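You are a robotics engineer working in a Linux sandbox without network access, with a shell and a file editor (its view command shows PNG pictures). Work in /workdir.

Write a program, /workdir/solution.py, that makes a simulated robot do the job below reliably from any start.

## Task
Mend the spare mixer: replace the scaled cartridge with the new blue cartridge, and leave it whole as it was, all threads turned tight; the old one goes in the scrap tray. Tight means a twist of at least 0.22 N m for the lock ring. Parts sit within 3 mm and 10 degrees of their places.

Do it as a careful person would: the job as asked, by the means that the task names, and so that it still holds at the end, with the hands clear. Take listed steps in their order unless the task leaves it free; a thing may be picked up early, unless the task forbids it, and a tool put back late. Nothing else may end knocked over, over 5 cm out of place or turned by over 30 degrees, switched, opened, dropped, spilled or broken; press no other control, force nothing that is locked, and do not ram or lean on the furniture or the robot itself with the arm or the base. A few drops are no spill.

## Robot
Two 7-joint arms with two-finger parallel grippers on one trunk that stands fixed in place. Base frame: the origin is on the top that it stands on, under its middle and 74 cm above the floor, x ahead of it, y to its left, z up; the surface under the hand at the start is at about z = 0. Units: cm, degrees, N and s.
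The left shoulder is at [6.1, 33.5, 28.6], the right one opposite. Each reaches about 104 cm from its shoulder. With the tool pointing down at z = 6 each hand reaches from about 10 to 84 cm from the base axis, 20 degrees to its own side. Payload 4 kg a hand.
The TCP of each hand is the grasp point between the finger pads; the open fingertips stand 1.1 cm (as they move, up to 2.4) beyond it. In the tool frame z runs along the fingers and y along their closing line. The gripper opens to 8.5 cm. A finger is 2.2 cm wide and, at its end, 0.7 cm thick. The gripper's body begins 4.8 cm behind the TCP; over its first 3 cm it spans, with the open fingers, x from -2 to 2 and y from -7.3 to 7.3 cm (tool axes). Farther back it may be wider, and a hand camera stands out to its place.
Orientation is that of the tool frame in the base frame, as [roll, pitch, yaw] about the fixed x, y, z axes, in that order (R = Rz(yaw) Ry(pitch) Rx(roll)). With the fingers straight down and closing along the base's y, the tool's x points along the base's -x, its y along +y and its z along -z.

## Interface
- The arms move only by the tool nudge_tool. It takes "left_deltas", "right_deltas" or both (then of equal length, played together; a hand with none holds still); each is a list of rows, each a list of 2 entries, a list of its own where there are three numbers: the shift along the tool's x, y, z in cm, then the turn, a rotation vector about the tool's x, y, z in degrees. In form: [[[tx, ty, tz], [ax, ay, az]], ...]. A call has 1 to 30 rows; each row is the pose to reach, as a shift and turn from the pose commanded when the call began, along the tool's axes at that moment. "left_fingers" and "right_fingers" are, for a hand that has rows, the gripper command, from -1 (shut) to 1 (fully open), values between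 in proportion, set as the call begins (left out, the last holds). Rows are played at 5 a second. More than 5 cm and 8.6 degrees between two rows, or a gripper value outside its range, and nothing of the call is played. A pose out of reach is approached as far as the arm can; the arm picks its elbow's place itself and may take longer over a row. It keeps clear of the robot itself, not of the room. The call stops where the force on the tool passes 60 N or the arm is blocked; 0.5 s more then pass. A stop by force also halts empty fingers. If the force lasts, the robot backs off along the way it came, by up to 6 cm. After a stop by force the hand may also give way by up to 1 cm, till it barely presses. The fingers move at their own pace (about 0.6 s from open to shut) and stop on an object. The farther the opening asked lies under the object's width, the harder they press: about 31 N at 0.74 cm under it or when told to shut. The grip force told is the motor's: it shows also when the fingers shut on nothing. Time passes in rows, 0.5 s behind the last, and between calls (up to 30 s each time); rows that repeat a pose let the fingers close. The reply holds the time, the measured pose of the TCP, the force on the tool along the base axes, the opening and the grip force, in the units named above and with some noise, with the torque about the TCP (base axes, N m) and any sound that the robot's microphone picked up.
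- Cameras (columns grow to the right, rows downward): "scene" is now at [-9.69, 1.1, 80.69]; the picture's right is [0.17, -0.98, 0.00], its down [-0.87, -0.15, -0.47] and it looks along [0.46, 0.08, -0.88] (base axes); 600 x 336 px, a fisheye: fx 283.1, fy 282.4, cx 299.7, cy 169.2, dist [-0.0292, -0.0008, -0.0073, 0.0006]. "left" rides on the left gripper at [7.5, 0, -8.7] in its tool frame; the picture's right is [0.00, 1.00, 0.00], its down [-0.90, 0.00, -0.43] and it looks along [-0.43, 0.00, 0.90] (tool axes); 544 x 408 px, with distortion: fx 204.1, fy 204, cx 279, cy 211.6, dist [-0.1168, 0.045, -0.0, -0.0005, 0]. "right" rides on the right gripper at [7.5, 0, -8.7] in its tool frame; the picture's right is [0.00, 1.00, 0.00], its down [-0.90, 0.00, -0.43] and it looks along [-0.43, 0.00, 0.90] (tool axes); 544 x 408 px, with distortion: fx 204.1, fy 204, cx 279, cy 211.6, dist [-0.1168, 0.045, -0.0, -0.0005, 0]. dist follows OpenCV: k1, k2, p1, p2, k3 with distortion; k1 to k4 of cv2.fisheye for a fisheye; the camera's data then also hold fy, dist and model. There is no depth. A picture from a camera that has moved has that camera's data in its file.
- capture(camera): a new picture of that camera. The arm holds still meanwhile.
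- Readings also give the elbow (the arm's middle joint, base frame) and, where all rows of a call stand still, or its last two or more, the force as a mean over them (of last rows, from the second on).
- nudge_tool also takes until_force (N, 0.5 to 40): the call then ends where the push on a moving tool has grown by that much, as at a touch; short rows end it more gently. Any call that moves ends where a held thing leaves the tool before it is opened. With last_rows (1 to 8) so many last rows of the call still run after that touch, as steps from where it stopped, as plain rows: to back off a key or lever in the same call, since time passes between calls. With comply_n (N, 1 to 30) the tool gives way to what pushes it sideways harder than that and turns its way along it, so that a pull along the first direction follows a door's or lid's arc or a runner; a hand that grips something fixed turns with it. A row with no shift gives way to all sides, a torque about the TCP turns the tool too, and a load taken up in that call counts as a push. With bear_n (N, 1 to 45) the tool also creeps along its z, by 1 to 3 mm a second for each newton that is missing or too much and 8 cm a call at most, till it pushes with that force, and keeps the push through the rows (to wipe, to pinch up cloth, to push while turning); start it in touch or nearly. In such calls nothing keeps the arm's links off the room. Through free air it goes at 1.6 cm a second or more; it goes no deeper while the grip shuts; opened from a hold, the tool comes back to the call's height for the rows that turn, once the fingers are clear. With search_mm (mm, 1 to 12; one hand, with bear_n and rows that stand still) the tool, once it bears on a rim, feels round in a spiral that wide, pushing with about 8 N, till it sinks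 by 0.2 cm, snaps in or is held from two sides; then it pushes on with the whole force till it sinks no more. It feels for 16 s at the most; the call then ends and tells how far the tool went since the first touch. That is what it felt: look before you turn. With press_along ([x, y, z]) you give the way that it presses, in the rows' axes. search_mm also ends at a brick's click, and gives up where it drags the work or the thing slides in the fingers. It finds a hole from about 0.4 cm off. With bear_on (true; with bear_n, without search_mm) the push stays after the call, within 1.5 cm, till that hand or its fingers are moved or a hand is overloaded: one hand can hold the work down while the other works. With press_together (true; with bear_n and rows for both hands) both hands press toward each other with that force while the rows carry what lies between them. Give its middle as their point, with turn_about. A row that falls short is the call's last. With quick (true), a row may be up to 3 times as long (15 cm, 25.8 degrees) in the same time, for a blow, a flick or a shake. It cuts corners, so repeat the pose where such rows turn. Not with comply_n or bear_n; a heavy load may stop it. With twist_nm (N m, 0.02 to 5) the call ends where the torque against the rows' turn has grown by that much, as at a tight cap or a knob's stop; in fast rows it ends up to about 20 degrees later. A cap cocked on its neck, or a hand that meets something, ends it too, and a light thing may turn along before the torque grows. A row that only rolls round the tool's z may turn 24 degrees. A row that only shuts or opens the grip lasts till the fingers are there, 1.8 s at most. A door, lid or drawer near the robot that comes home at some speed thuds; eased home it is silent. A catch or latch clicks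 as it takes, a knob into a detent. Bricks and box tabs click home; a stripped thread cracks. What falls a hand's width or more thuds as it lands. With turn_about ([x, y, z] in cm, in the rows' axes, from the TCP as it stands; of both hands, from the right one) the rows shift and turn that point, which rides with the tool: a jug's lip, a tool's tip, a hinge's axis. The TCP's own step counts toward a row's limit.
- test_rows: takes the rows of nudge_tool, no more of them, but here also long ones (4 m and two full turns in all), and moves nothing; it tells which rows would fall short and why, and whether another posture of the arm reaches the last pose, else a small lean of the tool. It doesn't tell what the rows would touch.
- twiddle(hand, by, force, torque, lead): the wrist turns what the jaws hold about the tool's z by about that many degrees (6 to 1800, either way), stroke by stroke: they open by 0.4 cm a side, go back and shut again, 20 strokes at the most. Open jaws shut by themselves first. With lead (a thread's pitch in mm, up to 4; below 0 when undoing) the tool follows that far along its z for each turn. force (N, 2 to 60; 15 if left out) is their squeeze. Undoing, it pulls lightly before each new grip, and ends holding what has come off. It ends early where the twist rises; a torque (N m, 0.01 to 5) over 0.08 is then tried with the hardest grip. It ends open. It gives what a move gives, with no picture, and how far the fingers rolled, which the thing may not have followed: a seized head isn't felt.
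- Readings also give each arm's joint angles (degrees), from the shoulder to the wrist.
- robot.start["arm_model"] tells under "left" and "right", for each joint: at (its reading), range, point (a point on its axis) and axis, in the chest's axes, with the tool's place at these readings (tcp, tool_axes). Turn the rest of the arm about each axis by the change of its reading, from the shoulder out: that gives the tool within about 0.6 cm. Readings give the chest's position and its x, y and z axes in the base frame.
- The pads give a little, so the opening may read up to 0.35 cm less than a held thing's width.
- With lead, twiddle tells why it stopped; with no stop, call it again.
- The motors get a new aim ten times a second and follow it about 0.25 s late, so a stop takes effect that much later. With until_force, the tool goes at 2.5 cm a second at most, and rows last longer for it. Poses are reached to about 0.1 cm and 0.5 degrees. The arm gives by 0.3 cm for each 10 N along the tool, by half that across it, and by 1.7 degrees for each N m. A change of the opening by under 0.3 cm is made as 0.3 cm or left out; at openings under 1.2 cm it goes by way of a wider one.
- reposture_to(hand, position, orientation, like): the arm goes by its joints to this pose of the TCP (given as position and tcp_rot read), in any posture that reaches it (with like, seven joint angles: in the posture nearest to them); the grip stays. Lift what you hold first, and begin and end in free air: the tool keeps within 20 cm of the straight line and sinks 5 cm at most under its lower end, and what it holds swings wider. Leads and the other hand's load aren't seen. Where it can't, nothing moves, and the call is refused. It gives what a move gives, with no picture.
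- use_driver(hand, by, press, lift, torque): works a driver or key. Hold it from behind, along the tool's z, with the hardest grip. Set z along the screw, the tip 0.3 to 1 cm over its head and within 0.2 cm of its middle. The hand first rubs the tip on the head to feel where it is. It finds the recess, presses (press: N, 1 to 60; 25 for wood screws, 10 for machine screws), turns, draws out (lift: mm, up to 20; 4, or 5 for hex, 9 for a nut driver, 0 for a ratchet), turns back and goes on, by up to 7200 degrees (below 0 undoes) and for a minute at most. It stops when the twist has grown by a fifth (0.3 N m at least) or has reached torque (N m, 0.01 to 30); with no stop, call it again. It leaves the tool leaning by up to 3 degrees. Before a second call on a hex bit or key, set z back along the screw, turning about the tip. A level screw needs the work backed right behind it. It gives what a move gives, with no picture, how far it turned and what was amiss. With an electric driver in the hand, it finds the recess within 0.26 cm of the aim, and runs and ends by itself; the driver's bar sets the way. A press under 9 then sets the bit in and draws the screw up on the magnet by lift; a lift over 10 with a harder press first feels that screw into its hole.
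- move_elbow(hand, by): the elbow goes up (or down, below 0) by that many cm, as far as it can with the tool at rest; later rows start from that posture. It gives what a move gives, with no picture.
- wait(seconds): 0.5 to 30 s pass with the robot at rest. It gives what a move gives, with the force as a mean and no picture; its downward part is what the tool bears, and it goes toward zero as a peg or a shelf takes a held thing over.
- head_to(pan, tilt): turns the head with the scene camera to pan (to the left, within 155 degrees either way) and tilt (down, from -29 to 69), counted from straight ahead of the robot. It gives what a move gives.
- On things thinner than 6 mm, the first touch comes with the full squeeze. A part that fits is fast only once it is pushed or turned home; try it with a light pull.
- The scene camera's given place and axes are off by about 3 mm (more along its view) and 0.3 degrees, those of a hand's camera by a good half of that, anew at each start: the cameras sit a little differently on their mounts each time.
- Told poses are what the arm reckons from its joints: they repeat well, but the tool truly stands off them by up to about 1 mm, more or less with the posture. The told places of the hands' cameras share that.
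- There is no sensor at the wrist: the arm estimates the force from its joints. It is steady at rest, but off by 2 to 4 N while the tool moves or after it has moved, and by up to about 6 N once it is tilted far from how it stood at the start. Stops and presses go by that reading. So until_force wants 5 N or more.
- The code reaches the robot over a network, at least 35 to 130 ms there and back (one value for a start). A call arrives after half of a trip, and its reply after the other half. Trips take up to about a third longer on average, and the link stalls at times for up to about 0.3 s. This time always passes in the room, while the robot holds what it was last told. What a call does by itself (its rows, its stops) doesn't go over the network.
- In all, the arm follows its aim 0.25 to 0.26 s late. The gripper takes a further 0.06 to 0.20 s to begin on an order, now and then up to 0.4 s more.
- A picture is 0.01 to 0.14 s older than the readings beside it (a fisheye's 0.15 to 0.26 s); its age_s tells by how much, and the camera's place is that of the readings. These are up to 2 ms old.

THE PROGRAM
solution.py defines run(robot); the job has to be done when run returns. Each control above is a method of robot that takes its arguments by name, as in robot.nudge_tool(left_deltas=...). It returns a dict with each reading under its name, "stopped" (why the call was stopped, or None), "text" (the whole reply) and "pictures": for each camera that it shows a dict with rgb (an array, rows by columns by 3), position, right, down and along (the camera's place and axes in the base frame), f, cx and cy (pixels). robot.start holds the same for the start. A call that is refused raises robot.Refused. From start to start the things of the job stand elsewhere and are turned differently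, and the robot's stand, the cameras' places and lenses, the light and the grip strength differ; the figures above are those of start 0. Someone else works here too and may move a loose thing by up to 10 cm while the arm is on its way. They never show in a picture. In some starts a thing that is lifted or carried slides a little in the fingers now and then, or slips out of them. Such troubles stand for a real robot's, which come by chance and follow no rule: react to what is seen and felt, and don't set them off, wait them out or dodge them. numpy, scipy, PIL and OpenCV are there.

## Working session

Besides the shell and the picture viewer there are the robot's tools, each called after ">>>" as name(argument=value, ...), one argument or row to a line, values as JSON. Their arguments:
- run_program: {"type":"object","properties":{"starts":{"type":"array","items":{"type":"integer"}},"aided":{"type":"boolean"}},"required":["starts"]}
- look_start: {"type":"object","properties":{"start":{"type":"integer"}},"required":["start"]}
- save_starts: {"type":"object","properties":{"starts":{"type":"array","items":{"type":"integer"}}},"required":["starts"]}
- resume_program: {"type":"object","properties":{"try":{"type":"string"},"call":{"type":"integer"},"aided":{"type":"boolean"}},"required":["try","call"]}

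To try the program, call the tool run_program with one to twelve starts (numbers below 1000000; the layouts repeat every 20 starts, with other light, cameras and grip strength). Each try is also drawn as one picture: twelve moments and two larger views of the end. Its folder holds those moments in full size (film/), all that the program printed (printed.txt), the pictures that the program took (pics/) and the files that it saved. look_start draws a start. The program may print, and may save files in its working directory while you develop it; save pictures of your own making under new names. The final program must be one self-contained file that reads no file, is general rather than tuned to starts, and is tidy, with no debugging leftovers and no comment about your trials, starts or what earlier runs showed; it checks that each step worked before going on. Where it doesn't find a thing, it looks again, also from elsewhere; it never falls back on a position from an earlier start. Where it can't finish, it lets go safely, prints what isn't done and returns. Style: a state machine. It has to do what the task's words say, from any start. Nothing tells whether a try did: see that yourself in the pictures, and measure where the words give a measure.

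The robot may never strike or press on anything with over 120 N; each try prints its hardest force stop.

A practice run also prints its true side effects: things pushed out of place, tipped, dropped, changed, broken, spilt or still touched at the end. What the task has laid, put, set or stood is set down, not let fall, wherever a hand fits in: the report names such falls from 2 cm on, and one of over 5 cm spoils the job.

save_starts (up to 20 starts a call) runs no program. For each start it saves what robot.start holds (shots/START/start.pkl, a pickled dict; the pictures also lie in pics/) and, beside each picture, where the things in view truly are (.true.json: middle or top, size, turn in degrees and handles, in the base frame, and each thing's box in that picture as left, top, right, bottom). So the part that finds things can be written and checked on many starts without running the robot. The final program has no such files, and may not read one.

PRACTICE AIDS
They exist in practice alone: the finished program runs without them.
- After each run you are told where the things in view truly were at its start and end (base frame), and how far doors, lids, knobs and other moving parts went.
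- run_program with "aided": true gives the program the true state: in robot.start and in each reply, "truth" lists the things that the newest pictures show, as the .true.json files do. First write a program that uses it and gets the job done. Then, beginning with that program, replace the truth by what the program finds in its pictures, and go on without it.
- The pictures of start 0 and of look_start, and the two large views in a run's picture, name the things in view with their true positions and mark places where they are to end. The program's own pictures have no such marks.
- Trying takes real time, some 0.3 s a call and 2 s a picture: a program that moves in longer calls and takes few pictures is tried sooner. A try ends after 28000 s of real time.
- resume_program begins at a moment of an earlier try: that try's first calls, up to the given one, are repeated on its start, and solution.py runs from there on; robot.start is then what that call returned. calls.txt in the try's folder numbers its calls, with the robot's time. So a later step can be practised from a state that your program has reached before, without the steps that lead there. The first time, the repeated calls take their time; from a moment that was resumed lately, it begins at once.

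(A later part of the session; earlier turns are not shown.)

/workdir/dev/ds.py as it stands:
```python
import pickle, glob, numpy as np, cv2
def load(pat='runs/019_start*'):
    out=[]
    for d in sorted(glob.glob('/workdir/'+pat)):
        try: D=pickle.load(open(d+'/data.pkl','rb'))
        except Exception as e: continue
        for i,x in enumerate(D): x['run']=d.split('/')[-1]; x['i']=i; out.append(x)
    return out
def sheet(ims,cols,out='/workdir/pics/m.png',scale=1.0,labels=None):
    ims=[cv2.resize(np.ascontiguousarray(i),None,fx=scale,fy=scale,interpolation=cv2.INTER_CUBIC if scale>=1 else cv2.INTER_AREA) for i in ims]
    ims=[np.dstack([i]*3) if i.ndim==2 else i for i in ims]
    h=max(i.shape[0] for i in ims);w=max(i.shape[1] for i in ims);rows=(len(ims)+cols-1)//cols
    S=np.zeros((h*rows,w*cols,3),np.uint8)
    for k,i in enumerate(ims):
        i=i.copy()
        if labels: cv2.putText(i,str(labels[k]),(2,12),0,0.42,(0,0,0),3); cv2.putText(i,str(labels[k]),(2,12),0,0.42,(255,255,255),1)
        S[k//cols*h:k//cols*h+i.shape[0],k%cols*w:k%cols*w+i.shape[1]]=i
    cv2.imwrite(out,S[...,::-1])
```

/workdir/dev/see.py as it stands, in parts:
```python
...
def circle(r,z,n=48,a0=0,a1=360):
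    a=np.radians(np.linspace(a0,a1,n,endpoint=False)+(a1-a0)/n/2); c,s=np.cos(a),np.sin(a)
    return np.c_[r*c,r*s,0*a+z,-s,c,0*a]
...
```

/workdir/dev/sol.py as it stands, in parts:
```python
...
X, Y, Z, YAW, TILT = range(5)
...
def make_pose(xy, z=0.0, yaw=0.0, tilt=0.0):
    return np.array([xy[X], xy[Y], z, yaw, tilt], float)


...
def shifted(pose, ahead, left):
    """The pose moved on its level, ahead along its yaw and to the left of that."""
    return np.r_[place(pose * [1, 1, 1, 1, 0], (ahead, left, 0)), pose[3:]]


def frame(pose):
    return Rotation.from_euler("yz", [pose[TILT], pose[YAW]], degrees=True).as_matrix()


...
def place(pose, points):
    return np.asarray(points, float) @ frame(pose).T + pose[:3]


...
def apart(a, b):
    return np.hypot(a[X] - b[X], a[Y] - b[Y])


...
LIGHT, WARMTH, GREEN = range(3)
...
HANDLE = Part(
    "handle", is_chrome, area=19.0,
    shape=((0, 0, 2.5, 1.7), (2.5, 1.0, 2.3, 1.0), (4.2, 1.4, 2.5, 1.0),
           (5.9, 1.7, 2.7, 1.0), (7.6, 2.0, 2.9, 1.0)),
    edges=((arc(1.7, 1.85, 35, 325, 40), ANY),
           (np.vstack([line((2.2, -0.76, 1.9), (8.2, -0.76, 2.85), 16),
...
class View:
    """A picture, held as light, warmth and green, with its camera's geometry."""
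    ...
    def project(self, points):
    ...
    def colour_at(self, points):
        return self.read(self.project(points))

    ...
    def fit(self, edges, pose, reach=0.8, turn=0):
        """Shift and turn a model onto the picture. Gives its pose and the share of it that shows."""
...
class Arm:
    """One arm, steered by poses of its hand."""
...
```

>>> run_program(
  starts=[22,25,27,28,29,30,34,31,32,33,35,36],
  aided=true,
)

```text
start 22: the program ran to its end; ended at 555 s after 369 calls; force stops 0; side effects: none; picture: runs/026_start22/film.png
truly, at the start (base frame, cm): blue cartridge middle [33.8, 27.4, 4.4], turned 116.0 degrees; dome cover middle [35.1, 3.5, 15.3], turned -90.0 degrees; mixer handle middle [35.1, 6.9, 18.5], turned -90.0 degrees; mixer scrap top [39.6, -14.5, 1.4], turned -90.0 degrees; tidy tray middle [56.6, -9.0, 78.2], turned -90.0 degrees; spare mixer middle [35.1, 8.4, 8.1], turned -90.0 degrees; tidy parts board middle [59.1, -9.0, 78.7], turned -90.0 degrees; scrap tray middle [39.6, -14.5, 2.3], turned -90.0 degrees; mixer parts board middle [33.6, 6.0, 0.5], turned -90.0 degrees; square flask middle [54.6, 11.0, 83.0], turned -84.0 degrees
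truly, at the end (base frame, cm): dome cover middle [35.1, 3.5, 15.3], turned -94.0 degrees; mixer handle middle [35.2, 6.8, 18.5], turned -92.0 degrees; scaled cartridge middle [39.6, -14.6, 4.8], turned -90.0 degrees; mixer scrap top [39.6, -14.5, 1.4], turned -90.0 degrees; spare mixer middle [35.0, 8.3, 8.1], turned -90.0 degrees; mixer parts board middle [33.6, 6.0, 0.5], turned -90.0 degrees; mixer leaflet middle [62.1, -25.8, 13.3], turned -88.0 degrees; scrap tray middle [39.6, -14.5, 2.3], turned -90.0 degrees
put_on: the handle does not go on
The mixer is mended.

start 25: the program ran to its end; ended at 540 s after 346 calls; force stops 0; side effects: none; picture: runs/026_start25/film.png
truly, at the start (base frame, cm): blue cartridge middle [36.4, 20.8, 4.4], turned -119.0 degrees; dome cover middle [35.1, -6.5, 15.3], turned -90.0 degrees; mixer handle middle [35.1, -3.1, 18.5], turned -90.0 degrees; mixer scrap top [39.6, -24.5, 1.4], turned -90.0 degrees; scrap tray middle [39.6, -24.5, 2.3], turned -90.0 degrees; mixer leaflet middle [61.1, -27.2, 13.3], turned -95.0 degrees; spare mixer middle [35.1, -1.6, 8.1], turned -90.0 degrees; mixer parts board middle [33.6, -4.0, 0.5], turned -90.0 degrees; square flask middle [54.6, 1.0, 83.0], turned -84.0 degrees; tidy tray middle [56.6, -19.0, 78.2], turned -90.0 degrees
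truly, at the end (base frame, cm): dome cover middle [35.0, -6.5, 15.3], turned -90.0 degrees; mixer handle middle [35.0, -3.1, 18.5], turned -89.0 degrees; scaled cartridge middle [39.6, -24.5, 4.8], turned -90.0 degrees; mixer scrap top [39.6, -24.5, 1.4], turned -90.0 degrees; spare mixer middle [35.0, -1.7, 8.1], turned -90.0 degrees; mixer parts board middle [33.6, -4.0, 0.5], turned -90.0 degrees; scrap tray middle [39.6, -24.5, 2.3], turned -90.0 degrees; mixer leaflet middle [61.1, -27.2, 13.3], turned -95.0 degrees
put_on: the handle does not go on
The mixer is mended.

start 27: the program ran to its end; ended at 471 s after 277 calls; force stops 0; side effects: none; picture: runs/026_start27/film.png
truly, at the start (base frame, cm): blue cartridge middle [34.6, 20.3, 4.4], turned 50.0 degrees; dome cover middle [35.1, -6.5, 15.3], turned -90.0 degrees; mixer handle middle [35.1, -3.1, 18.5], turned -90.0 degrees; mixer scrap top [39.6, -24.5, 1.4], turned -90.0 degrees; mixer leaflet middle [59.8, -28.9, 13.3], turned -89.0 degrees; scrap tray middle [39.6, -24.5, 2.3], turned -90.0 degrees; spare mixer middle [35.1, -1.6, 8.1], turned -90.0 degrees; mixer parts board middle [33.6, -4.0, 0.5], turned -90.0 degrees
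truly, at the end (base frame, cm): dome cover middle [35.1, -6.5, 15.3], turned -93.0 degrees; mixer handle middle [35.3, -3.1, 18.5], turned -93.0 degrees; scaled cartridge middle [39.8, -24.7, 4.8], turned -91.0 degrees; mixer scrap top [39.6, -24.5, 1.4], turned -90.0 degrees; spare mixer middle [35.1, -1.7, 8.1], turned -90.0 degrees; mixer parts board middle [33.6, -4.0, 0.5], turned -90.0 degrees; mixer leaflet middle [59.8, -28.9, 13.3], turned -89.0 degrees; scrap tray middle [39.6, -24.5, 2.3], turned -90.0 degrees
The mixer is mended.

start 28: the program ran to its end; ended at 86 s after 88 calls; force stops 0; side effects: none; picture: runs/026_start28/film.png
truly, at the start (base frame, cm): blue cartridge middle [27.1, 34.0, 4.4], turned 1.0 degrees; dome cover middle [30.1, 8.5, 15.3], turned -90.0 degrees; mixer handle middle [30.1, 11.9, 18.5], turned -90.0 degrees; mixer scrap top [34.6, -9.5, 1.4], turned -90.0 degrees; spare mixer middle [30.1, 13.4, 8.1], turned -90.0 degrees; scrap tray middle [34.6, -9.5, 2.3], turned -90.0 degrees; mixer leaflet middle [54.9, -13.5, 13.3], turned -90.0 degrees; mixer parts board middle [28.6, 11.0, 0.5], turned -90.0 degrees
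truly, at the end (base frame, cm): blue cartridge middle [27.1, 34.0, 4.4], turned 1.0 degrees; dome cover middle [30.1, 8.5, 15.3], turned -90.0 degrees; mixer handle middle [30.1, 11.9, 18.5], turned -90.0 degrees; mixer scrap top [34.6, -9.5, 1.4], turned -90.0 degrees; spare mixer middle [30.1, 13.4, 8.1], turned -90.0 degrees; mixer parts board middle [28.6, 11.0, 0.5], turned -90.0 degrees; scrap tray middle [34.6, -9.5, 2.3], turned -90.0 degrees; mixer leaflet middle [54.9, -13.5, 13.3], turned -90.0 degrees
inspect: the hand falls short
inspect: the hand falls short
inspect: the hand falls short
inspect: the hand falls short
inspect: the hand falls short
inspect: the hand falls short
inspect: the hand falls short
inspect: the hand falls short
inspect: the hand falls short
inspect: the hand falls short
inspect: the hand falls short
inspect: the hand falls short
inspect: the hand falls short
inspect: the hand falls short
inspect: the hand falls short
leave: the hand falls short
Not done: scaled cartridge, blue cartridge, lock ring, dome cover, handle not in place.

start 29: the program ran to its end; ended at 457 s after 277 calls; force stops 0; side effects: none; picture: runs/026_start29/film.png
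truly, at the start (base frame, cm): blue cartridge middle [26.0, 17.7, 4.4], turned 86.0 degrees; dome cover middle [30.1, -6.5, 15.3], turned -90.0 degrees; mixer handle middle [30.1, -3.1, 18.5], turned -90.0 degrees; mixer scrap top [34.6, -24.5, 1.4], turned -90.0 degrees; spare mixer middle [30.1, -1.6, 8.1], turned -90.0 degrees; tidy tray middle [51.6, -19.0, 78.2], turned -90.0 degrees; mixer parts board middle [28.6, -4.0, 0.5], turned -90.0 degrees; tidy parts board middle [54.1, -19.0, 78.7], turned -90.0 degrees; sponge cradle middle [48.1, -39.0, 79.1], turned -95.0 degrees; mixer leaflet middle [55.0, -25.1, 13.3], turned -87.0 degrees; scrap tray middle [34.6, -24.5, 2.3], turned -90.0 degrees
truly, at the end (base frame, cm): dome cover middle [30.1, -6.6, 15.3], turned -90.0 degrees; mixer handle middle [30.1, -3.2, 18.5], turned -91.0 degrees; scaled cartridge middle [34.8, -24.9, 4.8], turned -91.0 degrees; mixer scrap top [34.6, -24.5, 1.4], turned -90.0 degrees; spare mixer middle [30.1, -1.7, 8.1], turned -90.0 degrees; mixer parts board middle [28.6, -4.0, 0.5], turned -90.0 degrees; scrap tray middle [34.6, -24.5, 2.3], turned -90.0 degrees; mixer leaflet middle [55.0, -25.1, 13.3], turned -87.0 degrees
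The mixer is mended.

start 30: the program ran to its end; ended at 425 s after 265 calls; force stops 0; side effects: none; picture: runs/026_start30/film.png
truly, at the start (base frame, cm): blue cartridge middle [30.0, 28.1, 4.4], turned -21.0 degrees; dome cover middle [30.1, 3.5, 15.3], turned -90.0 degrees; mixer handle middle [30.1, 6.9, 18.5], turned -90.0 degrees; mixer scrap top [34.6, -14.5, 1.4], turned -90.0 degrees; spare mixer middle [30.1, 8.4, 8.1], turned -90.0 degrees; mixer leaflet middle [56.1, -14.1, 13.3], turned -96.0 degrees; scrap tray middle [34.6, -14.5, 2.3], turned -90.0 degrees; mixer parts board middle [28.6, 6.0, 0.5], turned -90.0 degrees; square flask middle [49.6, 11.0, 83.0], turned -84.0 degrees
truly, at the end (base frame, cm): dome cover middle [30.1, 3.5, 15.3], turned -90.0 degrees; mixer handle middle [30.1, 6.9, 18.5], turned -90.0 degrees; scaled cartridge middle [34.7, -14.6, 4.8], turned -90.0 degrees; mixer scrap top [34.6, -14.5, 1.4], turned -90.0 degrees; spare mixer middle [30.1, 8.3, 8.1], turned -90.0 degrees; mixer parts board middle [28.6, 6.0, 0.5], turned -90.0 degrees; scrap tray middle [34.6, -14.5, 2.3], turned -90.0 degrees; mixer leaflet middle [56.1, -14.1, 13.3], turned -96.0 degrees
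The mixer is mended.

start 34: the program ran to its end; ended at 494 s after 297 calls; force stops 0; side effects: none; picture: runs/026_start34/film.png
truly, at the start (base frame, cm): blue cartridge middle [31.4, 18.3, 4.4], turned 126.0 degrees; dome cover middle [30.1, -6.5, 15.3], turned -90.0 degrees; mixer handle middle [30.1, -3.1, 18.5], turned -90.0 degrees; mixer scrap top [34.6, -24.5, 1.4], turned -90.0 degrees; spare mixer middle [30.1, -1.6, 8.1], turned -90.0 degrees; scrap tray middle [34.6, -24.5, 2.3], turned -90.0 degrees; mixer leaflet middle [55.5, -35.7, 13.3], turned -96.0 degrees; mixer parts board middle [28.6, -4.0, 0.5], turned -90.0 degrees; tidy parts board middle [54.1, -19.0, 78.7], turned -90.0 degrees
truly, at the end (base frame, cm): dome cover middle [30.1, -6.5, 15.3], turned -89.0 degrees; mixer handle middle [30.0, -3.1, 18.5], turned -89.0 degrees; scaled cartridge middle [34.7, -24.7, 4.8], turned -91.0 degrees; mixer scrap top [34.6, -24.5, 1.4], turned -90.0 degrees; spare mixer middle [30.1, -1.7, 8.1], turned -90.0 degrees; mixer parts board middle [28.6, -4.0, 0.5], turned -90.0 degrees; mixer leaflet middle [55.5, -35.7, 13.3], turned -96.0 degrees; scrap tray middle [34.6, -24.5, 2.3], turned -90.0 degrees
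put_on: the blue cartridge has slipped
The mixer is mended.

start 31: the program ran to its end; ended at 450 s after 281 calls; force stops 0; side effects: none; picture: runs/026_start31/film.png
truly, at the start (base frame, cm): blue cartridge middle [33.0, 21.7, 4.4], turned 98.0 degrees; dome cover middle [35.1, -1.5, 15.3], turned -90.0 degrees; mixer handle middle [35.1, 1.9, 18.5], turned -90.0 degrees; mixer scrap top [39.6, -19.5, 1.4], turned -90.0 degrees; tidy tray middle [56.6, -14.0, 78.2], turned -90.0 degrees; tidy parts board middle [59.1, -14.0, 78.7], turned -90.0 degrees; spare mixer middle [35.1, 3.4, 8.1], turned -90.0 degrees; sponge cradle middle [53.1, -34.0, 79.1], turned -95.0 degrees; scrap tray middle [39.6, -19.5, 2.3], turned -90.0 degrees; square flask middle [54.6, 6.0, 83.0], turned -84.0 degrees
truly, at the end (base frame, cm): dome cover middle [35.1, -1.6, 15.3], turned -91.0 degrees; mixer handle middle [35.1, 1.8, 18.5], turned -90.0 degrees; scaled cartridge middle [39.7, -19.6, 4.8], turned -90.0 degrees; mixer scrap top [39.6, -19.5, 1.4], turned -90.0 degrees; spare mixer middle [35.1, 3.3, 8.1], turned -90.0 degrees; mixer parts board middle [33.6, 1.0, 0.5], turned -90.0 degrees; scrap tray middle [39.6, -19.5, 2.3], turned -90.0 degrees; mixer leaflet middle [61.1, -23.2, 13.3], turned -95.0 degrees
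The mixer is mended.

start 32: the program ran to its end; ended at 458 s after 279 calls; force stops 0; side effects: none; picture: runs/026_start32/film.png
truly, at the start (base frame, cm): blue cartridge middle [33.8, 22.9, 4.4], turned -60.0 degrees; dome cover middle [35.1, -6.5, 15.3], turned -90.0 degrees; mixer handle middle [35.1, -3.1, 18.5], turned -90.0 degrees; mixer scrap top [39.6, -24.5, 1.4], turned -90.0 degrees; spare mixer middle [35.1, -1.6, 8.1], turned -90.0 degrees; mixer parts board middle [33.6, -4.0, 0.5], turned -90.0 degrees; scrap tray middle [39.6, -24.5, 2.3], turned -90.0 degrees; mixer leaflet middle [58.5, -31.6, 13.3], turned -91.0 degrees; tidy tray middle [56.6, -19.0, 78.2], turned -90.0 degrees
truly, at the end (base frame, cm): dome cover middle [35.1, -6.5, 15.3], turned -90.0 degrees; mixer handle middle [35.2, -3.2, 18.5], turned -91.0 degrees; scaled cartridge middle [39.7, -24.7, 4.8], turned -90.0 degrees; mixer scrap top [39.6, -24.5, 1.4], turned -90.0 degrees; spare mixer middle [35.1, -1.7, 8.1], turned -90.0 degrees; mixer parts board middle [33.6, -4.0, 0.5], turned -90.0 degrees; mixer leaflet middle [58.5, -31.6, 13.3], turned -91.0 degrees; scrap tray middle [39.6, -24.5, 2.3], turned -90.0 degrees
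The mixer is mended.

start 33: the program ran to its end; ended at 444 s after 270 calls; force stops 0; side effects: none; picture: runs/026_start33/film.png
truly, at the start (base frame, cm): blue cartridge middle [30.0, 28.3, 4.4], turned 145.0 degrees; dome cover middle [35.1, -1.5, 15.3], turned -90.0 degrees; mixer handle middle [35.1, 1.9, 18.5], turned -90.0 degrees; mixer scrap top [39.6, -19.5, 1.4], turned -90.0 degrees; scrap tray middle [39.6, -19.5, 2.3], turned -90.0 degrees; mixer leaflet middle [59.5, -34.1, 13.3], turned -88.0 degrees; spare mixer middle [35.1, 3.4, 8.1], turned -90.0 degrees; mixer parts board middle [33.6, 1.0, 0.5], turned -90.0 degrees; square flask middle [54.6, 6.0, 83.0], turned -84.0 degrees; tidy parts board middle [59.1, -14.0, 78.7], turned -90.0 degrees; tidy tray middle [56.6, -14.0, 78.2], turned -90.0 degrees
truly, at the end (base frame, cm): dome cover middle [35.1, -1.5, 15.3], turned -91.0 degrees; mixer handle middle [35.2, 1.9, 18.5], turned -92.0 degrees; scaled cartridge middle [39.9, -19.7, 4.8], turned -90.0 degrees; mixer scrap top [39.6, -19.5, 1.4], turned -90.0 degrees; spare mixer middle [35.0, 3.4, 8.1], turned -90.0 degrees; mixer leaflet middle [59.5, -34.1, 13.3], turned -88.0 degrees; mixer parts board middle [33.6, 1.0, 0.5], turned -90.0 degrees; scrap tray middle [39.6, -19.5, 2.3], turned -90.0 degrees
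The mixer is mended.

start 35: the program ran to its end; ended at 90 s after 88 calls; force stops 0; side effects: none; picture: runs/026_start35/film.png
truly, at the start (base frame, cm): blue cartridge middle [35.5, 35.0, 4.4], turned 178.0 degrees; dome cover middle [35.1, 8.5, 15.3], turned -90.0 degrees; mixer handle middle [35.1, 11.9, 18.5], turned -90.0 degrees; mixer scrap top [39.6, -9.5, 1.4], turned -90.0 degrees; spare mixer middle [35.1, 13.4, 8.1], turned -90.0 degrees; scrap tray middle [39.6, -9.5, 2.3], turned -90.0 degrees; mixer parts board middle [33.6, 11.0, 0.5], turned -90.0 degrees; mixer leaflet middle [62.2, -22.9, 13.3], turned -93.0 degrees
truly, at the end (base frame, cm): blue cartridge middle [35.5, 35.0, 4.4], turned 178.0 degrees; dome cover middle [35.1, 8.5, 15.3], turned -90.0 degrees; mixer handle middle [35.1, 11.9, 18.5], turned -90.0 degrees; mixer scrap top [39.6, -9.5, 1.4], turned -90.0 degrees; spare mixer middle [35.1, 13.4, 8.1], turned -90.0 degrees; mixer parts board middle [33.6, 11.0, 0.5], turned -90.0 degrees; mixer leaflet middle [62.2, -22.9, 13.3], turned -93.0 degrees; scrap tray middle [39.6, -9.5, 2.3], turned -90.0 degrees
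inspect: the hand falls short
inspect: the hand falls short
inspect: the hand falls short
inspect: the hand falls short
inspect: the hand falls short
inspect: the hand falls short
inspect: the hand falls short
inspect: the hand falls short
inspect: the hand falls short
inspect: the hand falls short
inspect: the hand falls short
inspect: the hand falls short
inspect: the hand falls short
inspect: the hand falls short
inspect: the hand falls short
leave: the hand falls short
Not done: scaled cartridge, blue cartridge, lock ring, dome cover, handle not in place.

start 36: the program ran to its end; ended at 447 s after 274 calls; force stops 0; side effects: none; picture: runs/026_start36/film.png
truly, at the start (base frame, cm): blue cartridge middle [35.3, 21.2, 4.4], turned -25.0 degrees; dome cover middle [35.1, -6.5, 15.3], turned -90.0 degrees; mixer handle middle [35.1, -3.1, 18.5], turned -90.0 degrees; mixer scrap top [39.6, -24.5, 1.4], turned -90.0 degrees; spare mixer middle [35.1, -1.6, 8.1], turned -90.0 degrees; scrap tray middle [39.6, -24.5, 2.3], turned -90.0 degrees; square flask middle [54.6, 1.0, 83.0], turned -84.0 degrees; tidy tray middle [56.6, -19.0, 78.2], turned -90.0 degrees; mixer parts board middle [33.6, -4.0, 0.5], turned -90.0 degrees; tidy parts board middle [59.1, -19.0, 78.7], turned -90.0 degrees
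truly, at the end (base frame, cm): dome cover middle [35.0, -6.5, 15.3], turned -90.0 degrees; mixer handle middle [35.0, -3.1, 18.5], turned -89.0 degrees; scaled cartridge middle [39.7, -24.7, 4.8], turned -90.0 degrees; mixer scrap top [39.6, -24.5, 1.4], turned -90.0 degrees; spare mixer middle [35.0, -1.6, 8.1], turned -89.0 degrees; mixer parts board middle [33.6, -4.0, 0.5], turned -90.0 degrees; scrap tray middle [39.6, -24.5, 2.3], turned -90.0 degrees; mixer leaflet middle [61.9, -24.2, 13.3], turned -90.0 degrees
The mixer is mended.
```

```bash
cd /workdir/dev; python3 sm.py 026 | grep -v "falls short" | head -90; head -22 ../runs/026_start28/log.txt | cut -c1-250;  grep -m3 straighten ../runs/026_start35/log.txt | cut -c1-250
```

```text
== 026_start22 END 369 554.7 [(
   PUT_AWAY@100 !! INHAND 174.6 scaled cartridge [-0.07 -0.01  0.39] tilt 0 [39.5, -14.5, 6.8] op 0.88
   PUT_ON@116 !! INHAND 213.5 blue cartridge [-0.08  0.02  0.39] tilt 0 [35.1, 3.3, 15.2] op 0.88
   PUT_ON@116 touch 20.03 lowest 18.4 true-believed [ 0.05  0.1  -0.78 -0.1  -0.1 ] off axis [0.   0.02]
   PUT_ON@215 touch 18.29 lowest 15.6 true-believed [  0.07  -0.03   0.04 -33.8   -0.1 ] off axis [-0.1  -0.13]
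   PUT_ON@215 touch 18.28 lowest 15.6 true-believed [  0.03   0.     0.02 -33.8    0.1 ] off axis [ 0.   -0.13]
   PUT_ON@215 touch 18.28 lowest 15.6 true-believed [ -0.03  -0.07   0.02 -33.8   -0.1 ] off axis [-0.2   0.07]
   PUT_ON@215 touch 18.25 lowest 15.6 true-believed [  0.04   0.05   0.05 -33.8   -0.1 ] off axis [-0.2  -0.03]
   PUT_ON@267 touch 21.96 lowest 18.84 true-believed [ 0.01 -0.11  1.67 -1.2  16.4 ] off axis [-0.06 -0.1 ]
   PUT_ON@267 touch 21.88 lowest 18.84 true-believed [ 0.01 -0.1   1.63 -0.9  16.8 ] off axis [-0.06 -0.3 ]
   PUT_ON@267 !! INHAND 464.8 mixer handle [-0.21 -0.01  0.44] tilt 12 [35.1, 7.3, 21.1] op 3.39
   PUT_ON@267 touch 21.94 lowest 18.84 true-believed [ 0.04  0.1   1.02 -1.3  11.4 ] off axis [0.04 0.25]
   PUT_ON@267 touch 21.81 lowest 18.84 true-believed [-0.    0.04  1.07 -1.3  11.6 ] off axis [-0.16 -0.05]
   PUT_ON@267 touch 21.76 lowest 18.84 true-believed [ 0.03  0.04  1.11 -1.2  11.6 ] off axis [ 0.14 -0.05]
   PUT_ON@267 touch 21.7 lowest 18.84 true-believed [-0.02  0.05  1.07 -1.2  11.7 ] off axis [-0.06 -0.35]
   PUT_ON@267 !! INHAND 488.1 mixer handle [-0.05 -0.01  0.42] tilt 5 [35.1, 7.5, 20.6] op 3.39
   PUT_ON@267 touch 21.86 lowest 18.84 true-believed [-0.    0.26  0.2  -2.2   4.9 ] off axis [-0.02  0.57]
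   PUT_ON@267 ## put_on: the handle does not go on
   RECOVER@315 !! INHAND 496.4 mixer handle [-0.01 -0.02  0.22] tilt 1 [25.0, -1.1, 2.6] op 3.39
   RECOVER@315 !! MOVED 498.9 mixer handle [25.0, -1.1, 2.5] -93.0 -> [24.8, -0.7, 1.9] -94.0 19
   PUT_ON@326 touch 21.32 lowest 18.83 true-believed [ 0.02  0.01  0.29 -2.6   3.2 ] off axis [0.02 0.11]
   PUT_ON@326 !! MOVED 536.7 mixer handle [35.2, 6.8, 18.8] -93.0 -> [35.0, 6.9, 18.5] -91.0 4
== 026_start25 END 346 540.0 [(
   PUT_ON@247 touch 21.88 lowest 18.81 true-believed [-0.03 -0.15  1.88 -0.9  18.7 ] off axis [-0.06 -0.21]
   PUT_ON@247 touch 21.84 lowest 18.81 true-believed [-0.01 -0.14  1.88 -0.8  18.8 ] off axis [-0.06 -0.41]
   PUT_ON@247 touch 21.94 lowest 18.81 true-believed [-0.03 -0.09  1.79 -0.8  17.4 ] off axis [-0.06 -0.  ]
   PUT_ON@247 touch 21.82 lowest 18.81 true-believed [ 0.03 -0.15  1.79 -0.8  17.6 ] off axis [-0.16 -0.3 ]
   PUT_ON@247 touch 21.86 lowest 18.81 true-believed [ 0.03 -0.12  1.79 -0.7  17.6 ] off axis [ 0.14 -0.3 ]
   PUT_ON@247 touch 21.75 lowest 18.81 true-believed [ 0.04 -0.11  1.86 -0.8  18.8 ] off axis [ 0.04 -0.61]
   PUT_ON@247 touch 21.98 lowest 18.81 true-believed [ 0.01 -0.04  1.63 -0.8  16.8 ] off axis [-0.06  0.2 ]
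   PUT_ON@247 ## put_on: the handle does not go on
   RECOVER@299 !! INHAND 486.5 mixer handle [-0.   -0.08  0.16] tilt 16 [24.6, -11.2, 3.8] op 3.39
   RECOVER@299 !! MOVED 489.2 mixer handle [24.6, -11.2, 3.8] -91.0 -> [24.4, -10.3, 1.9] -92.0 18
   PUT_ON@310 !! MOVED 521.2 mixer handle [35.0, -3.1, 18.7] -89.0 -> [35.0, -3.0, 18.4] -89.0 5
== 026_start27 END 277 470.6 [(
   PUT_AWAY@19 !! INHAND 34.3 mixer handle [-0.12 -0.02 -0.49] tilt 2 [24.8, -10.7, 2.5] op 3.39
   PUT_AWAY@105 !! INHAND 193.2 scaled cartridge [-0.02 -0.07  0.41] tilt 0 [39.8, -24.7, 4.8] op 0.88
   PUT_ON@214 touch 17.08 lowest 15.59 true-believed [  0.03  -0.05  -0.59 -33.5    0.1 ] off axis [ 0.1  -0.03]
== 026_start28 END 88 85.5 [('b
   LEAVE@86 ## Not done: scaled cartridge, blue cartridge, lock ring, dome cover, handle not in place.
== 026_start29 END 277 457.4 [(
   PUT_AWAY@24 !! INHAND 35.5 mixer handle [-0.17  0.05 -0.43] tilt 18 [19.7, -10.9, 1.9] op 3.39
   PUT_AWAY@24 !! INHAND 36.9 mixer handle [-0.07  0.01 -0.61] tilt 8 [19.7, -10.9, 2.4] op 3.39
   PUT_AWAY@24 !! MOVED 38.3 mixer handle [19.7, -10.9, 2.4] -90.0 -> [19.7, -10.6, 1.9] -90.0 18
   PUT_AWAY@100 !! INHAND 176.6 scaled cartridge [0.01 0.07 0.56] tilt 1 [34.7, -24.8, 6.8] op 0.87
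== 026_start30 END 265 425.0 [(
== 026_start31 END 281 450.3 [(
   PUT_ON@243 touch 21.28 lowest 18.78 true-believed [-0.06  0.05  0.25  1.2   2.6 ] off axis [-0.14  0.01]
   PUT_ON@243 !! MOVED 432.1 mixer handle [35.0, 1.7, 18.9] -89.0 -> [35.1, 1.8, 18.5] -90.0 2
== 026_start32 END 279 457.6 [(
== 026_start33 END 270 443.8 [(
   PUT_ON@118 touch 19.79 lowest 18.35 true-believed [ 0.03 -0.08 -0.58  0.2   0.  ] off axis [ 0.   -0.08]
   PUT_ON@238 !! INHAND 422.6 mixer handle [-0.08  0.08  0.08] tilt 2 [35.1, 1.9, 18.8] op 3.4
== 026_start34 END 297 494.4 [(
   PUT_ON@114 !! STOP 127 213.7 [31.46, 18.38, 20.1] row 4 : the held thing left the tool
   PUT_ON@114 ## put_on: the blue cartridge has slipped
== 026_start35 END 88 89.9 [('b
   LEAVE@86 ## Not done: scaled cartridge, blue cartridge, lock ring, dome cover, handle not in place.
== 026_start36 END 274 446.8 [(
   PUT_AWAY@18 !! INHAND 28.9 mixer handle [-0.05  0.17  0.17] tilt 3 [24.8, -11.5, 4.8] op 3.4
   PUT_AWAY@18 !! MOVED 34.6 mixer handle [24.7, -11.5, 2.5] -87.0 -> [24.7, -11.2, 1.9] -86.0 18
   PRESS_HOME@131 feel blue cartridge 0.16
FIND_WORK call 0 t 0.0 handle
SURVEY call 3 t 4.9 handle
 q0.90/0.11 q0.50/0.11 q0.02/0.26 q0.11/1.14   look_into_mixer [30.03  8.58  0.   90.41  0.  ] handle err [-0.07  0.05] 0.4 tilt 0
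   unreachable left hand would fall short: row 1, 2, 3, 4, 5, 6 (row 1: joint 6, 7 at its end (1 is at the shoulder); short by 2.5 cm and 31.0 degrees; another postu
   unreachable left hand would fall short: row 1, 2, 3, 4, 5 (row 1: joint 6, 7 at its end (1 is at the shoulder); short by 4.1 cm and 43.0 degrees; another posture 
   unreachable left hand would fall short: row 1, 2, 3, 4, 5, 6 (row 1: joint 6, 7 at its end (1 is at the shoulder); short by 2.9 cm and 42.0 degrees; another postu
   unreachable left hand would fall short: row 1, 2, 3, 4, 5 (row 1: joint 6, 7 at its end (1 is at the shoulder); short by 2.8 cm and 26.0 degrees; another posture 
   unreachable left hand would fall short: row 1, 2, 3, 4 (row 1: joint 6, 7 at its end (1 is at the shoulder); short by 1.8 cm and 33.0 degrees; another posture of 
   unreachable left hand would fall short: row 3, 4, 5, 6 (row 3: joint 6, 7 at its end (1 is at the shoulder); short by 2.7 cm and 33.0 degrees; another posture of 
   unreachable left hand would fall short: row 1, 2, 3, 4, 5 (row 1: joint 6, 7 at its end (1 is at the shoulder); short by 0.8 cm and 8.0 degrees; another posture o
   unreachable left hand would fall short: row 1, 2, 3, 4 (row 1: joint 6, 7 at its end (1 is at the shoulder); short by 1.6 cm and 40.0 degrees; another posture of 
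   unreachable left hand would fall short: row 3, 4, 5 (row 3: joint 6, 7 at its end (1 is at the shoulder); short by 4.4 cm and 46.0 degrees; another posture of the
   unreachable left hand would fall short: row 3, 4, 5, 6 (row 3: joint 6, 7 at its end (1 is at the shoulder); short by 3.0 cm and 44.0 degrees; another posture of 
   unreachable left hand would fall short: row 1, 2, 3, 4 (row 1: joint 6, 7 at its end (1 is at the shoulder); short by 2.4 cm and 20.0 degrees; another posture of 
   unreachable left hand would fall short: row 1, 2, 3 (row 1: joint 6, 7 at its end (1 is at the shoulder); short by 1.3 cm and 48.0 degrees; another posture of the
   unreachable left hand would fall short: row 3, 4, 5 (row 3: joint 6, 7 at its end (1 is at the shoulder); short by 2.9 cm and 28.0 degrees; another posture of the
   unreachable left hand would fall short: row 3, 4, 5, 6 (row 3: joint 6, 7 at its end (1 is at the shoulder); short by 1.9 cm and 35.0 degrees; another posture of 
 q0.92/0.08 q0.48/0.08 q0.03/0.80 q0.11/1.04   look_into_mixer [29.99  8.51  0.   90.19  0.  ] handle err [-0.11 -0.02] 0.2 tilt 0
INSPECT call 26 t 14.2 handle
  ## inspect: the hand falls short
RECOVER call 27 t 15.7 handle
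INSPECT call 30 t 19.4 handle
```

```bash
cd /workdir/runs; sed -n 23,30p 026_start28/log.txt | cut -c1-200; grep -v unreach 026_start35/log.txt | head -12 | cut -c1-200; python3 - <<'EOF'
import sys; sys.path.insert(0,'/workdir/dev')
import ds
for r in ('026_start28','026_start35','024_start8','026_start30'):
    for x in ds.load('runs/'+r)[:5]:
        l=x['last']; print(r,x['call'],l['left_position'],l['left_tcp_rot'],l['left_joint angles'],l.get("left joints allow a turn about the tool's z of"))
EOF
for s in 22 25; do grep "measure handle" -A3 026_start$s/log.txt | cut -c1-170; done; python3 -c "
import pickle
s=pickle.load(open('/workdir/shots/0/start.pkl','rb'))
print([j['range'] for j in s['arm_model']['left']['joints']] if 'joints' in s['arm_model']['left'] else s['arm_model']['left'])"
```

```text
  ## inspect: the hand falls short
RECOVER call 31 t 20.1 handle
INSPECT call 34 t 23.8 handle
  ## inspect: the hand falls short
RECOVER call 35 t 24.5 handle
INSPECT call 38 t 28.2 handle
  ## inspect: the hand falls short
RECOVER call 39 t 29.0 handle
FIND_WORK call 0 t 0.0 handle
SURVEY call 3 t 4.1 handle
 q0.95/0.18 q0.52/0.18 q0.00/0.61 q0.00/0.17   look_into_mixer [34.96  8.36  0.   89.81  0.  ] handle err [-0.14 -0.17] -0.2 tilt 0
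 q0.97/0.05 q0.51/0.05 q0.00/0.73 q0.06/1.11   look_into_mixer [34.99  8.31  0.   89.6   0.  ] handle err [-0.11 -0.22] -0.4 tilt 0
INSPECT call 26 t 14.0 handle
  ## inspect: the hand falls short
RECOVER call 27 t 15.2 handle
INSPECT call 30 t 18.7 handle
  ## inspect: the hand falls short
RECOVER call 31 t 19.5 handle
INSPECT call 34 t 23.5 handle
  ## inspect: the hand falls short
026_start28 2 [46.08, 42.51, 35.86] [-180.0, 0.0, 180.0] [9.1, 14.1, 30.3, 82.2, -7.1, 85.6, -159.1] None
026_start28 6 [34.45, 10.35, 31.3] [-180.0, 0.0, 180.0] [97.9, 40.6, 107.1, 98.2, -38.7, 94.6, -169.6] [360.0, -20.0]
026_start28 9 [37.64, 8.5, 23.83] [-180.0, 0.0, 180.0] [90.5, 46.8, 97.1, 102.0, -46.5, 87.0, -166.9] [360.0, -20.0]
026_start28 26 [36.53, 12.34, 23.78] [179.9, -0.1, -150.1] [84.1, 63.7, 117.9, 107.1, -55.2, 105.7, -175.3] [360.0, 0.0]
026_start35 2 [45.6, 42.99, 36.02] [179.9, -0.2, -180.0] [22.9, 16.3, 50.9, 82.8, -12.4, 86.9, -152.4] None
026_start35 6 [38.62, 10.92, 31.24] [179.7, 0.0, 179.9] [89.3, 39.4, 99.3, 93.2, -38.5, 93.4, -169.9] [360.0, -20.0]
026_start35 9 [42.58, 8.22, 23.84] [-179.7, -0.1, 179.9] [81.4, 46.5, 89.5, 94.4, -46.8, 86.7, -168.3] [360.0, -20.0]
026_start35 26 [41.49, 12.07, 23.78] [179.8, 0.0, -149.8] [75.9, 67.5, 117.2, 99.6, -61.2, 110.7, -175.5] [360.0, 0.0]
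024_start8 2 [28.8, 24.13, 45.07] [-179.9, 0.1, 180.0] [80.8, -15.2, 41.6, 89.2, 10.2, 102.0, 142.0] None
024_start8 6 [33.88, 11.06, 31.33] [-179.9, 0.1, 180.0] [81.5, 8.1, 50.6, 99.3, -6.6, 75.5, 150.5] [20.0, -360.0]
024_start8 9 [37.63, 8.28, 23.74] [179.9, -0.1, 180.0] [73.5, 20.5, 48.2, 101.3, -16.6, 65.7, 159.9] [20.0, -360.0]
024_start8 12 [22.57, 8.37, 23.79] [179.9, 0.1, 0.1] [123.8, 40.7, 110.8, 118.4, -38.2, 81.0, -0.2] [220.0, 0.0]
024_start8 18 [30.09, 15.93, 23.82] [-180.0, 0.0, -90.1] [38.7, 3.1, 3.7, 117.1, -0.2, 59.8, 55.2] [120.0, -230.0]
026_start30 2 [32.97, 18.11, 40.97] [180.0, 0.0, -180.0] [23.6, -0.7, -5.0, 88.4, -0.1, 92.3, 151.4] None
026_start30 6 [33.42, 5.98, 31.37] [180.0, 0.0, -180.0] [33.5, 11.5, -13.4, 92.7, 2.7, 76.1, 132.7] [40.0, -320.0]
026_start30 9 [37.7, 3.16, 23.81] [180.0, 0.0, -180.0] [33.4, 21.7, -13.5, 93.5, 5.4, 65.5, 131.7] [100.0, -360.0]
026_start30 12 [22.59, 3.22, 23.72] [-180.0, -0.1, -0.1] [70.9, 9.0, 11.8, 110.6, -2.0, 60.6, -58.3] [240.0, -120.0]
026_start30 15 [22.6, 3.85, 23.83] [-180.0, -0.1, -0.1] [70.6, 8.2, 11.8, 111.4, -1.9, 60.6, -57.8] [240.0, -120.0]
 q0.54/0.11 q0.55/0.54 q0.83/0.00   measure handle [24.72 -5.39  1.58 89.89 19.  ] err [-0.08 -0.6 ] -0.1 tilt 0
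 q0.75/0.29   still_there True
 q0.63/0.35   still_there True
   grab handle [24.72 -4.5   4.02 89.63 19.1 ] [-0.05 -0.   -2.59] 3.39
--
 q0.35/0.66 q0.90/0.50 q0.86/0.02 q0.46/0.67 q0.86/0.03 q0.82/0.02   measure handle [24.52 -4.46  1.58 87.04 19.  ] err [-0.02 -0.1 ] 1.0 tilt 19
 q0.64/0.07   still_there True
 q0.63/0.10   still_there True
   grab handle [24.53 -3.59  4.04 87.   19.  ] [-0.04 -0.   -2.58] 3.39
 q0.45/0.15 q0.50/0.65 q0.76/0.00 q0.49/0.55 q0.46/0.04 q0.74/0.00 q0.48/0.05 q0.49/0.55 q0.74/0.00   measure handle [ 24.36 -15.34   1.58  90.3   19.  ] err [-0.04 -0.65
 q0.70/0.38   still_there True
 q0.31/0.33   still_there True
   grab handle [ 24.36 -14.47   3.97  90.43  19.1 ] [-0.05  0.   -2.56] 3.39
--
 q0.29/0.60 q0.54/0.78 q0.81/0.00 q0.41/0.64 q0.49/0.03 q0.74/0.00   measure handle [ 24.2  -13.96   1.58  88.28  19.  ] err [-0.07  0.01] 0.3 tilt 18
 q0.81/0.13   still_there True
 q0.72/0.17   still_there True
   grab handle [ 24.26 -13.12   4.02  88.2   19.2 ] [ 0.03  0.   -2.67] 3.39
{'at': [14.71, 4.48, -19.65, 84.82, 1.54, 91.01, 145.68], 'range': [[-175.0, 175.0], [-126.0, 126.0], [-175.0, 175.0], [2.0, 145.0], [-175.0, 175.0], [-117.0, 117.0], [-175.0, 175.0]], 'point': [[6.0, 33.0, -12.83], [6.14, 33.52, 0.0], [7.89, 33.72, 20.98], [9.12, 32.78, 41.97], [25.98, 20.51, 42.34], [34.72, 14.53, 42.51], [34.7, 14.53, 25.77]], 'axis': [[0.0, 0.0, -1.0], [0.254, 0.9672, 0.0], [0.0755, -0.0198, 0.9969], [0.5635, 0.8257, -0.0263], [0.8261, -0.5632, 0.0168], [0.5633, 0.8263, 0.0006], [-0.0002, 0.0009, -1.0]], 'slides': [False, False, False, False, False, False, False], 'tcp': [34.7, 14.54, 11.56], 'tool_axes': [[-1.0, -0.0006, 0.0002], [-0.0006, 1.0, 0.0009], [-0.0002, 0.0009, -1.0]]}
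```

```bash
cd /workdir/dev; cat > t10.py <<'EOF'
import ds, numpy as np, cv2, sys
from sol import *
CEN=np.array((3.39,0,1.45))
def foot(t):
    p=make_pose(t['centre'],t['centre'][2],t['yaw']+180,t['tilt']); p[:3]=place(p,-CEN); return p
ims=[];labs=[]
for x in ds.load('runs/026_start2[259]')+ds.load('runs/026_start3[01]'):
    if x['state']!='put_on': continue
    t=x['known'].get('mixer handle'); 
    if not t: continue
    p=foot(t)
    if apart(p,x['pic']['position'])>1.0 or p[Z]>3: continue
    l=x['last']; a=Arm(type('R',(),{'start':l}),'left')
    v=View(x['pic'],x['gain'],frame(a.pose)@x['err'])
    im=cv2.resize(x['pic']['rgb'],None,fx=3,fy=3,interpolation=cv2.INTER_CUBIC)
    for pts,_ in HANDLE.edges:
        for q in v.project(place(p,pts[:,:3])): cv2.circle(im,tuple(np.rint((q+0.5)*3-0.5).astype(int)),1,(255,0,0),-1)
    c=np.rint(v.project(place(p,(3.4,0,2)))*3).astype(int)
    ims.append(im[c[1]-260:c[1]+200,c[0]-110:c[0]+110]); labs.append('%s t%d'%(x['run'][9:],t['tilt']))
    print(x['run'],x['call'],p.round(2),np.round(x['pic']['position'],1))
ds.sheet(ims[:12],6,labels=labs)
EOF
python3 t10.py
```

```text
026_start22 270 [24.8  -4.79  1.05 90.    0.  ] [24.8 -4.9 19.7]
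026_start22 329 [24.54 -4.37  1.63 86.   19.  ] [24.7 -4.9 19.7]
026_start22 333 [24.54 -4.37  1.63 86.   19.  ] [24.4 -4.5 19.7]
026_start25 250 [ 24.4  -14.69   1.05  90.     0.  ] [ 24.5 -14.7  19.8]
026_start25 253 [ 24.4  -14.69   1.05  90.     0.  ] [ 24.4 -15.4  19.8]
026_start25 256 [ 24.4  -14.69   1.05  90.     0.  ] [ 24.3 -14.8  19.7]
026_start25 313 [ 24.27 -13.97   1.57  88.    18.  ] [ 24.4 -14.8  19.6]
026_start25 317 [ 24.27 -13.97   1.57  88.    18.  ] [ 24.2 -14.   19.7]
026_start29 248 [ 19.7  -14.37   1.57  90.    18.  ] [ 19.8 -14.5  19.8]
026_start30 234 [19.8  -4.59  1.05 90.    0.  ] [19.6 -4.5 19.6]
026_start31 246 [25.26 -9.78  1.63 91.   19.  ] [25.  -9.8 19.7]
```

View /workdir/pics/m.png

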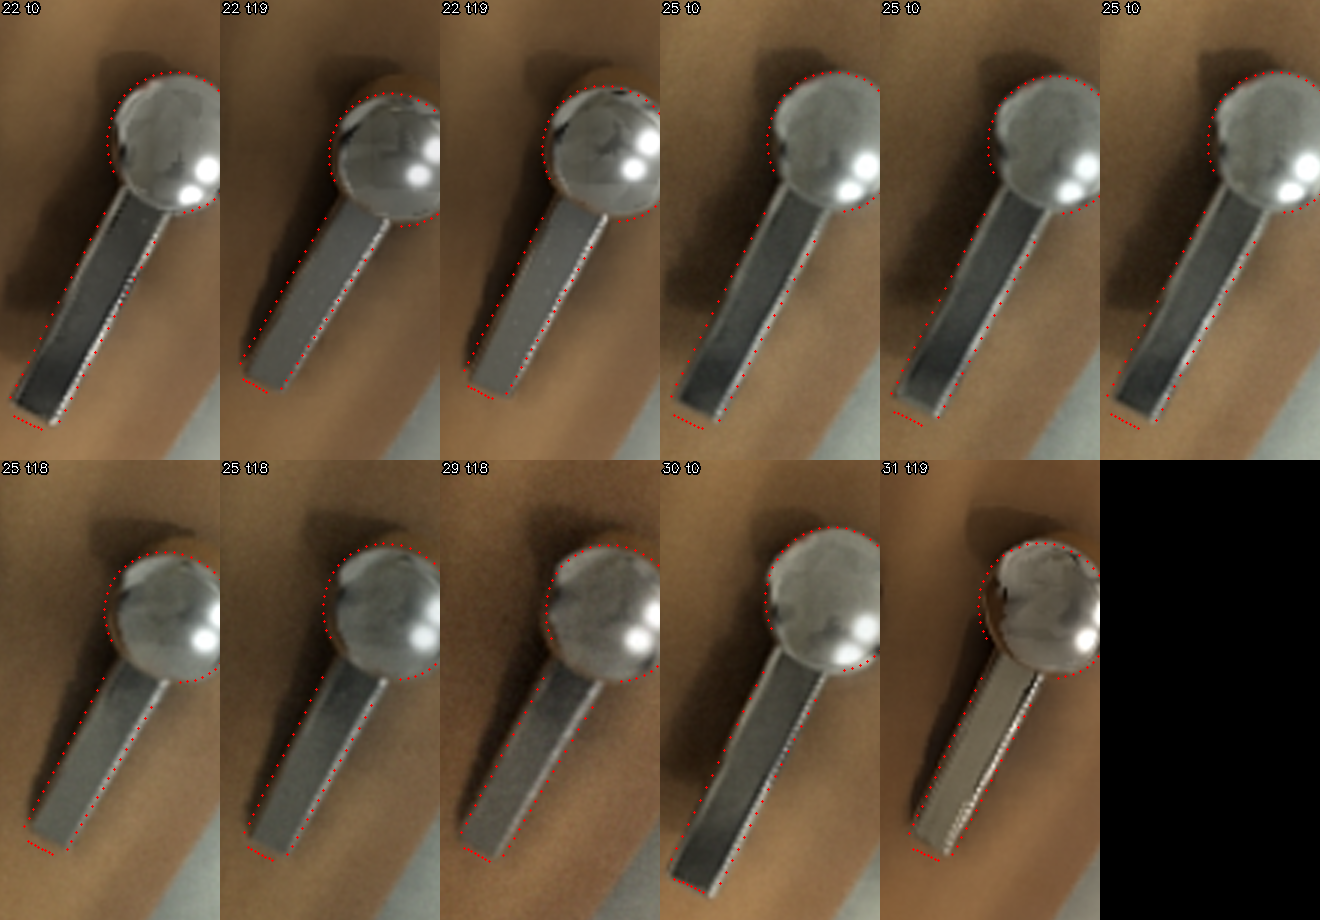

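```bash
cd /workdir/dev; cat > t11.py <<'EOF'
import ds, numpy as np, cv2, sys
from sol import *
np.set_printoptions(precision=2,suppress=True,linewidth=200)
CEN=np.array((3.39,0,1.45))
def foot(t):
    p=make_pose(t['centre'],t['centre'][2],t['yaw']+180,t['tilt']); p[:3]=place(p,-CEN); return p
def items():
  for x in ds.load('runs/019_*')+ds.load('runs/02[2-9]_*')+ds.load('runs/03*'):
    t=x['known'].get('mixer handle'); 
    if not t or 'err' not in x: continue
    p=foot(t)
    if apart(p,x['pic']['position'])>1.0 or p[Z]>3 or x['pic']['position'][2]>26: continue
    l=x['last']; a=Arm(type('R',(),{'start':l}),'left')
    yield x,p,View(x['pic'],x['gain'],frame(a.pose)@x['err'])
if __name__=='__main__':
  for x,p,v in items():
    g=make_pose(p,1.0,p[YAW]); 
    if p[TILT]>5: g=shifted(g,0.5,0)
    f,q=v.fit(HANDLE.edges[:2],g,turn=8)
    xs=np.arange(6,9.6,0.3)
    w=v.colour_at(place(f,[[(a,b,2.9) for a in xs] for b in (-0.25,0,0.25)]))[...,WARMTH].mean(0)
    print(x['run'],int(p[TILT]),round(q,2),np.rint(w*100).astype(int))
EOF
python3 t11.py | sort -k2,2n | awk '{printf "%s\n",$0}' | cut -c1-100
```

```text
022_start0 0 0.73 [ 1  0  1  1  1  1  2  3 13 18 18 18]
022_start2 0 0.71 [ 1  1  1  1  1  1  2  3 14 18 19 19]
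022_start2 0 0.79 [ 1  1  1  1  1  1  1  3 12 18 18 18]
023_start1 0 0.78 [ 0  0  0  0  0  0  1  3 15 18 19 18]
023_start3 0 0.69 [ 1  1  2  2  0  1  2  2  9 19 19 19]
024_start14 0 0.62 [ 2  1  1  1  1  1  1  1  9 18 19 19]
024_start4 0 0.71 [-1 -1 -1 -1 -1 -1  2  9 17 17 18 18]
024_start5 0 0.72 [ 0  0 -1 -1 -1 -1  0  2 13 17 17 17]
024_start6 0 0.7 [ 1  1  0  0 -1 -1  0  2 12 17 18 18]
024_start7 0 0.72 [ 0  0  0  0  0  0  1  4 15 18 18 18]
024_start8 0 0.78 [ 0  0  0  0 -1  0  0  2 13 18 18 18]
024_start8 0 0.84 [ 0  0 -1 -1 -1  0  0  3 15 18 18 18]
024_start8 0 0.84 [ 0 -1 -1  0  1  1  1  3 15 18 18 19]
026_start22 0 0.83 [ 0 -1 -1 -1  0  0  0  7 16 18 18 19]
026_start25 0 0.71 [-2 -1 -1 -1  0  1  1  6 16 18 18 18]
026_start25 0 0.72 [ 0  0 -1 -1 -2  0  1  9 17 17 18 19]
026_start25 0 0.76 [-1 -1 -1 -1  0  0  0  8 17 17 18 18]
026_start30 0 0.77 [ 1  0  1  1  0  1  1  1  4 16 18 19]
026_start32 0 0.71 [ 0  0  0  0 -1  0  0  3 12 17 17 18]
026_start34 0 0.74 [ 1  0  1  1  0  0  0  2 13 18 18 18]
026_start25 18 0.62 [ 2  2  2  7 17 18 18 19 19 19 20 19]
026_start25 18 0.68 [ 2  2  4 15 18 18 19 18 19 19 19 19]
026_start29 18 0.66 [ 2  2  2  3 13 18 18 18 18 19 19 19]
026_start36 18 0.55 [ 2  2  3 13 18 18 18 18 19 19 19 19]
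022_start0 19 0.6 [ 4  4  4  4 10 18 19 19 19 18 19 19]
022_start0 19 0.63 [ 4  4  4  4 11 18 19 19 19 19 19 19]
022_start0 19 0.65 [ 4  5  5  4  9 18 18 19 19 20 19 19]
023_start5 19 0.55 [ 4  4  4  4 13 17 17 17 18 18 18 18]
023_start9 19 0.62 [ 1  0  0  7 17 18 18 18 19 18 19 20]
023_start9 19 0.63 [ 1  1  1  6 17 18 18 18 19 20 20 20]
024_start10 19 0.65 [ 4  4  4  4 13 18 19 18 18 18 18 18]
024_start10 19 0.7 [ 4  5  4  4  9 19 19 19 18 19 18 18]
024_start14 19 0.55 [ 5  5  5  5 10 18 18 18 18 18 17 18]
024_start14 19 0.59 [ 5  5  4  4  8 18 18 17 18 17 18 18]
024_start9 19 0.6 [ 3  4  4  4 14 17 17 17 18 18 18 18]
026_start22 19 0.69 [ 1  1  1  6 17 18 18 19 19 19 20 20]
026_start22 19 0.71 [ 1  1  1  3 15 18 18 19 19 19 20 20]
026_start27 19 0.62 [ 0  0  0  1 13 18 18 19 19 19 19 19]
026_start31 19 0.6 [ 5  4  4  9 17 18 18 18 19 19 19 19]
026_start33 19 0.61 [ 0  0  0  2 14 18 18 18 19 19 19 19]
```

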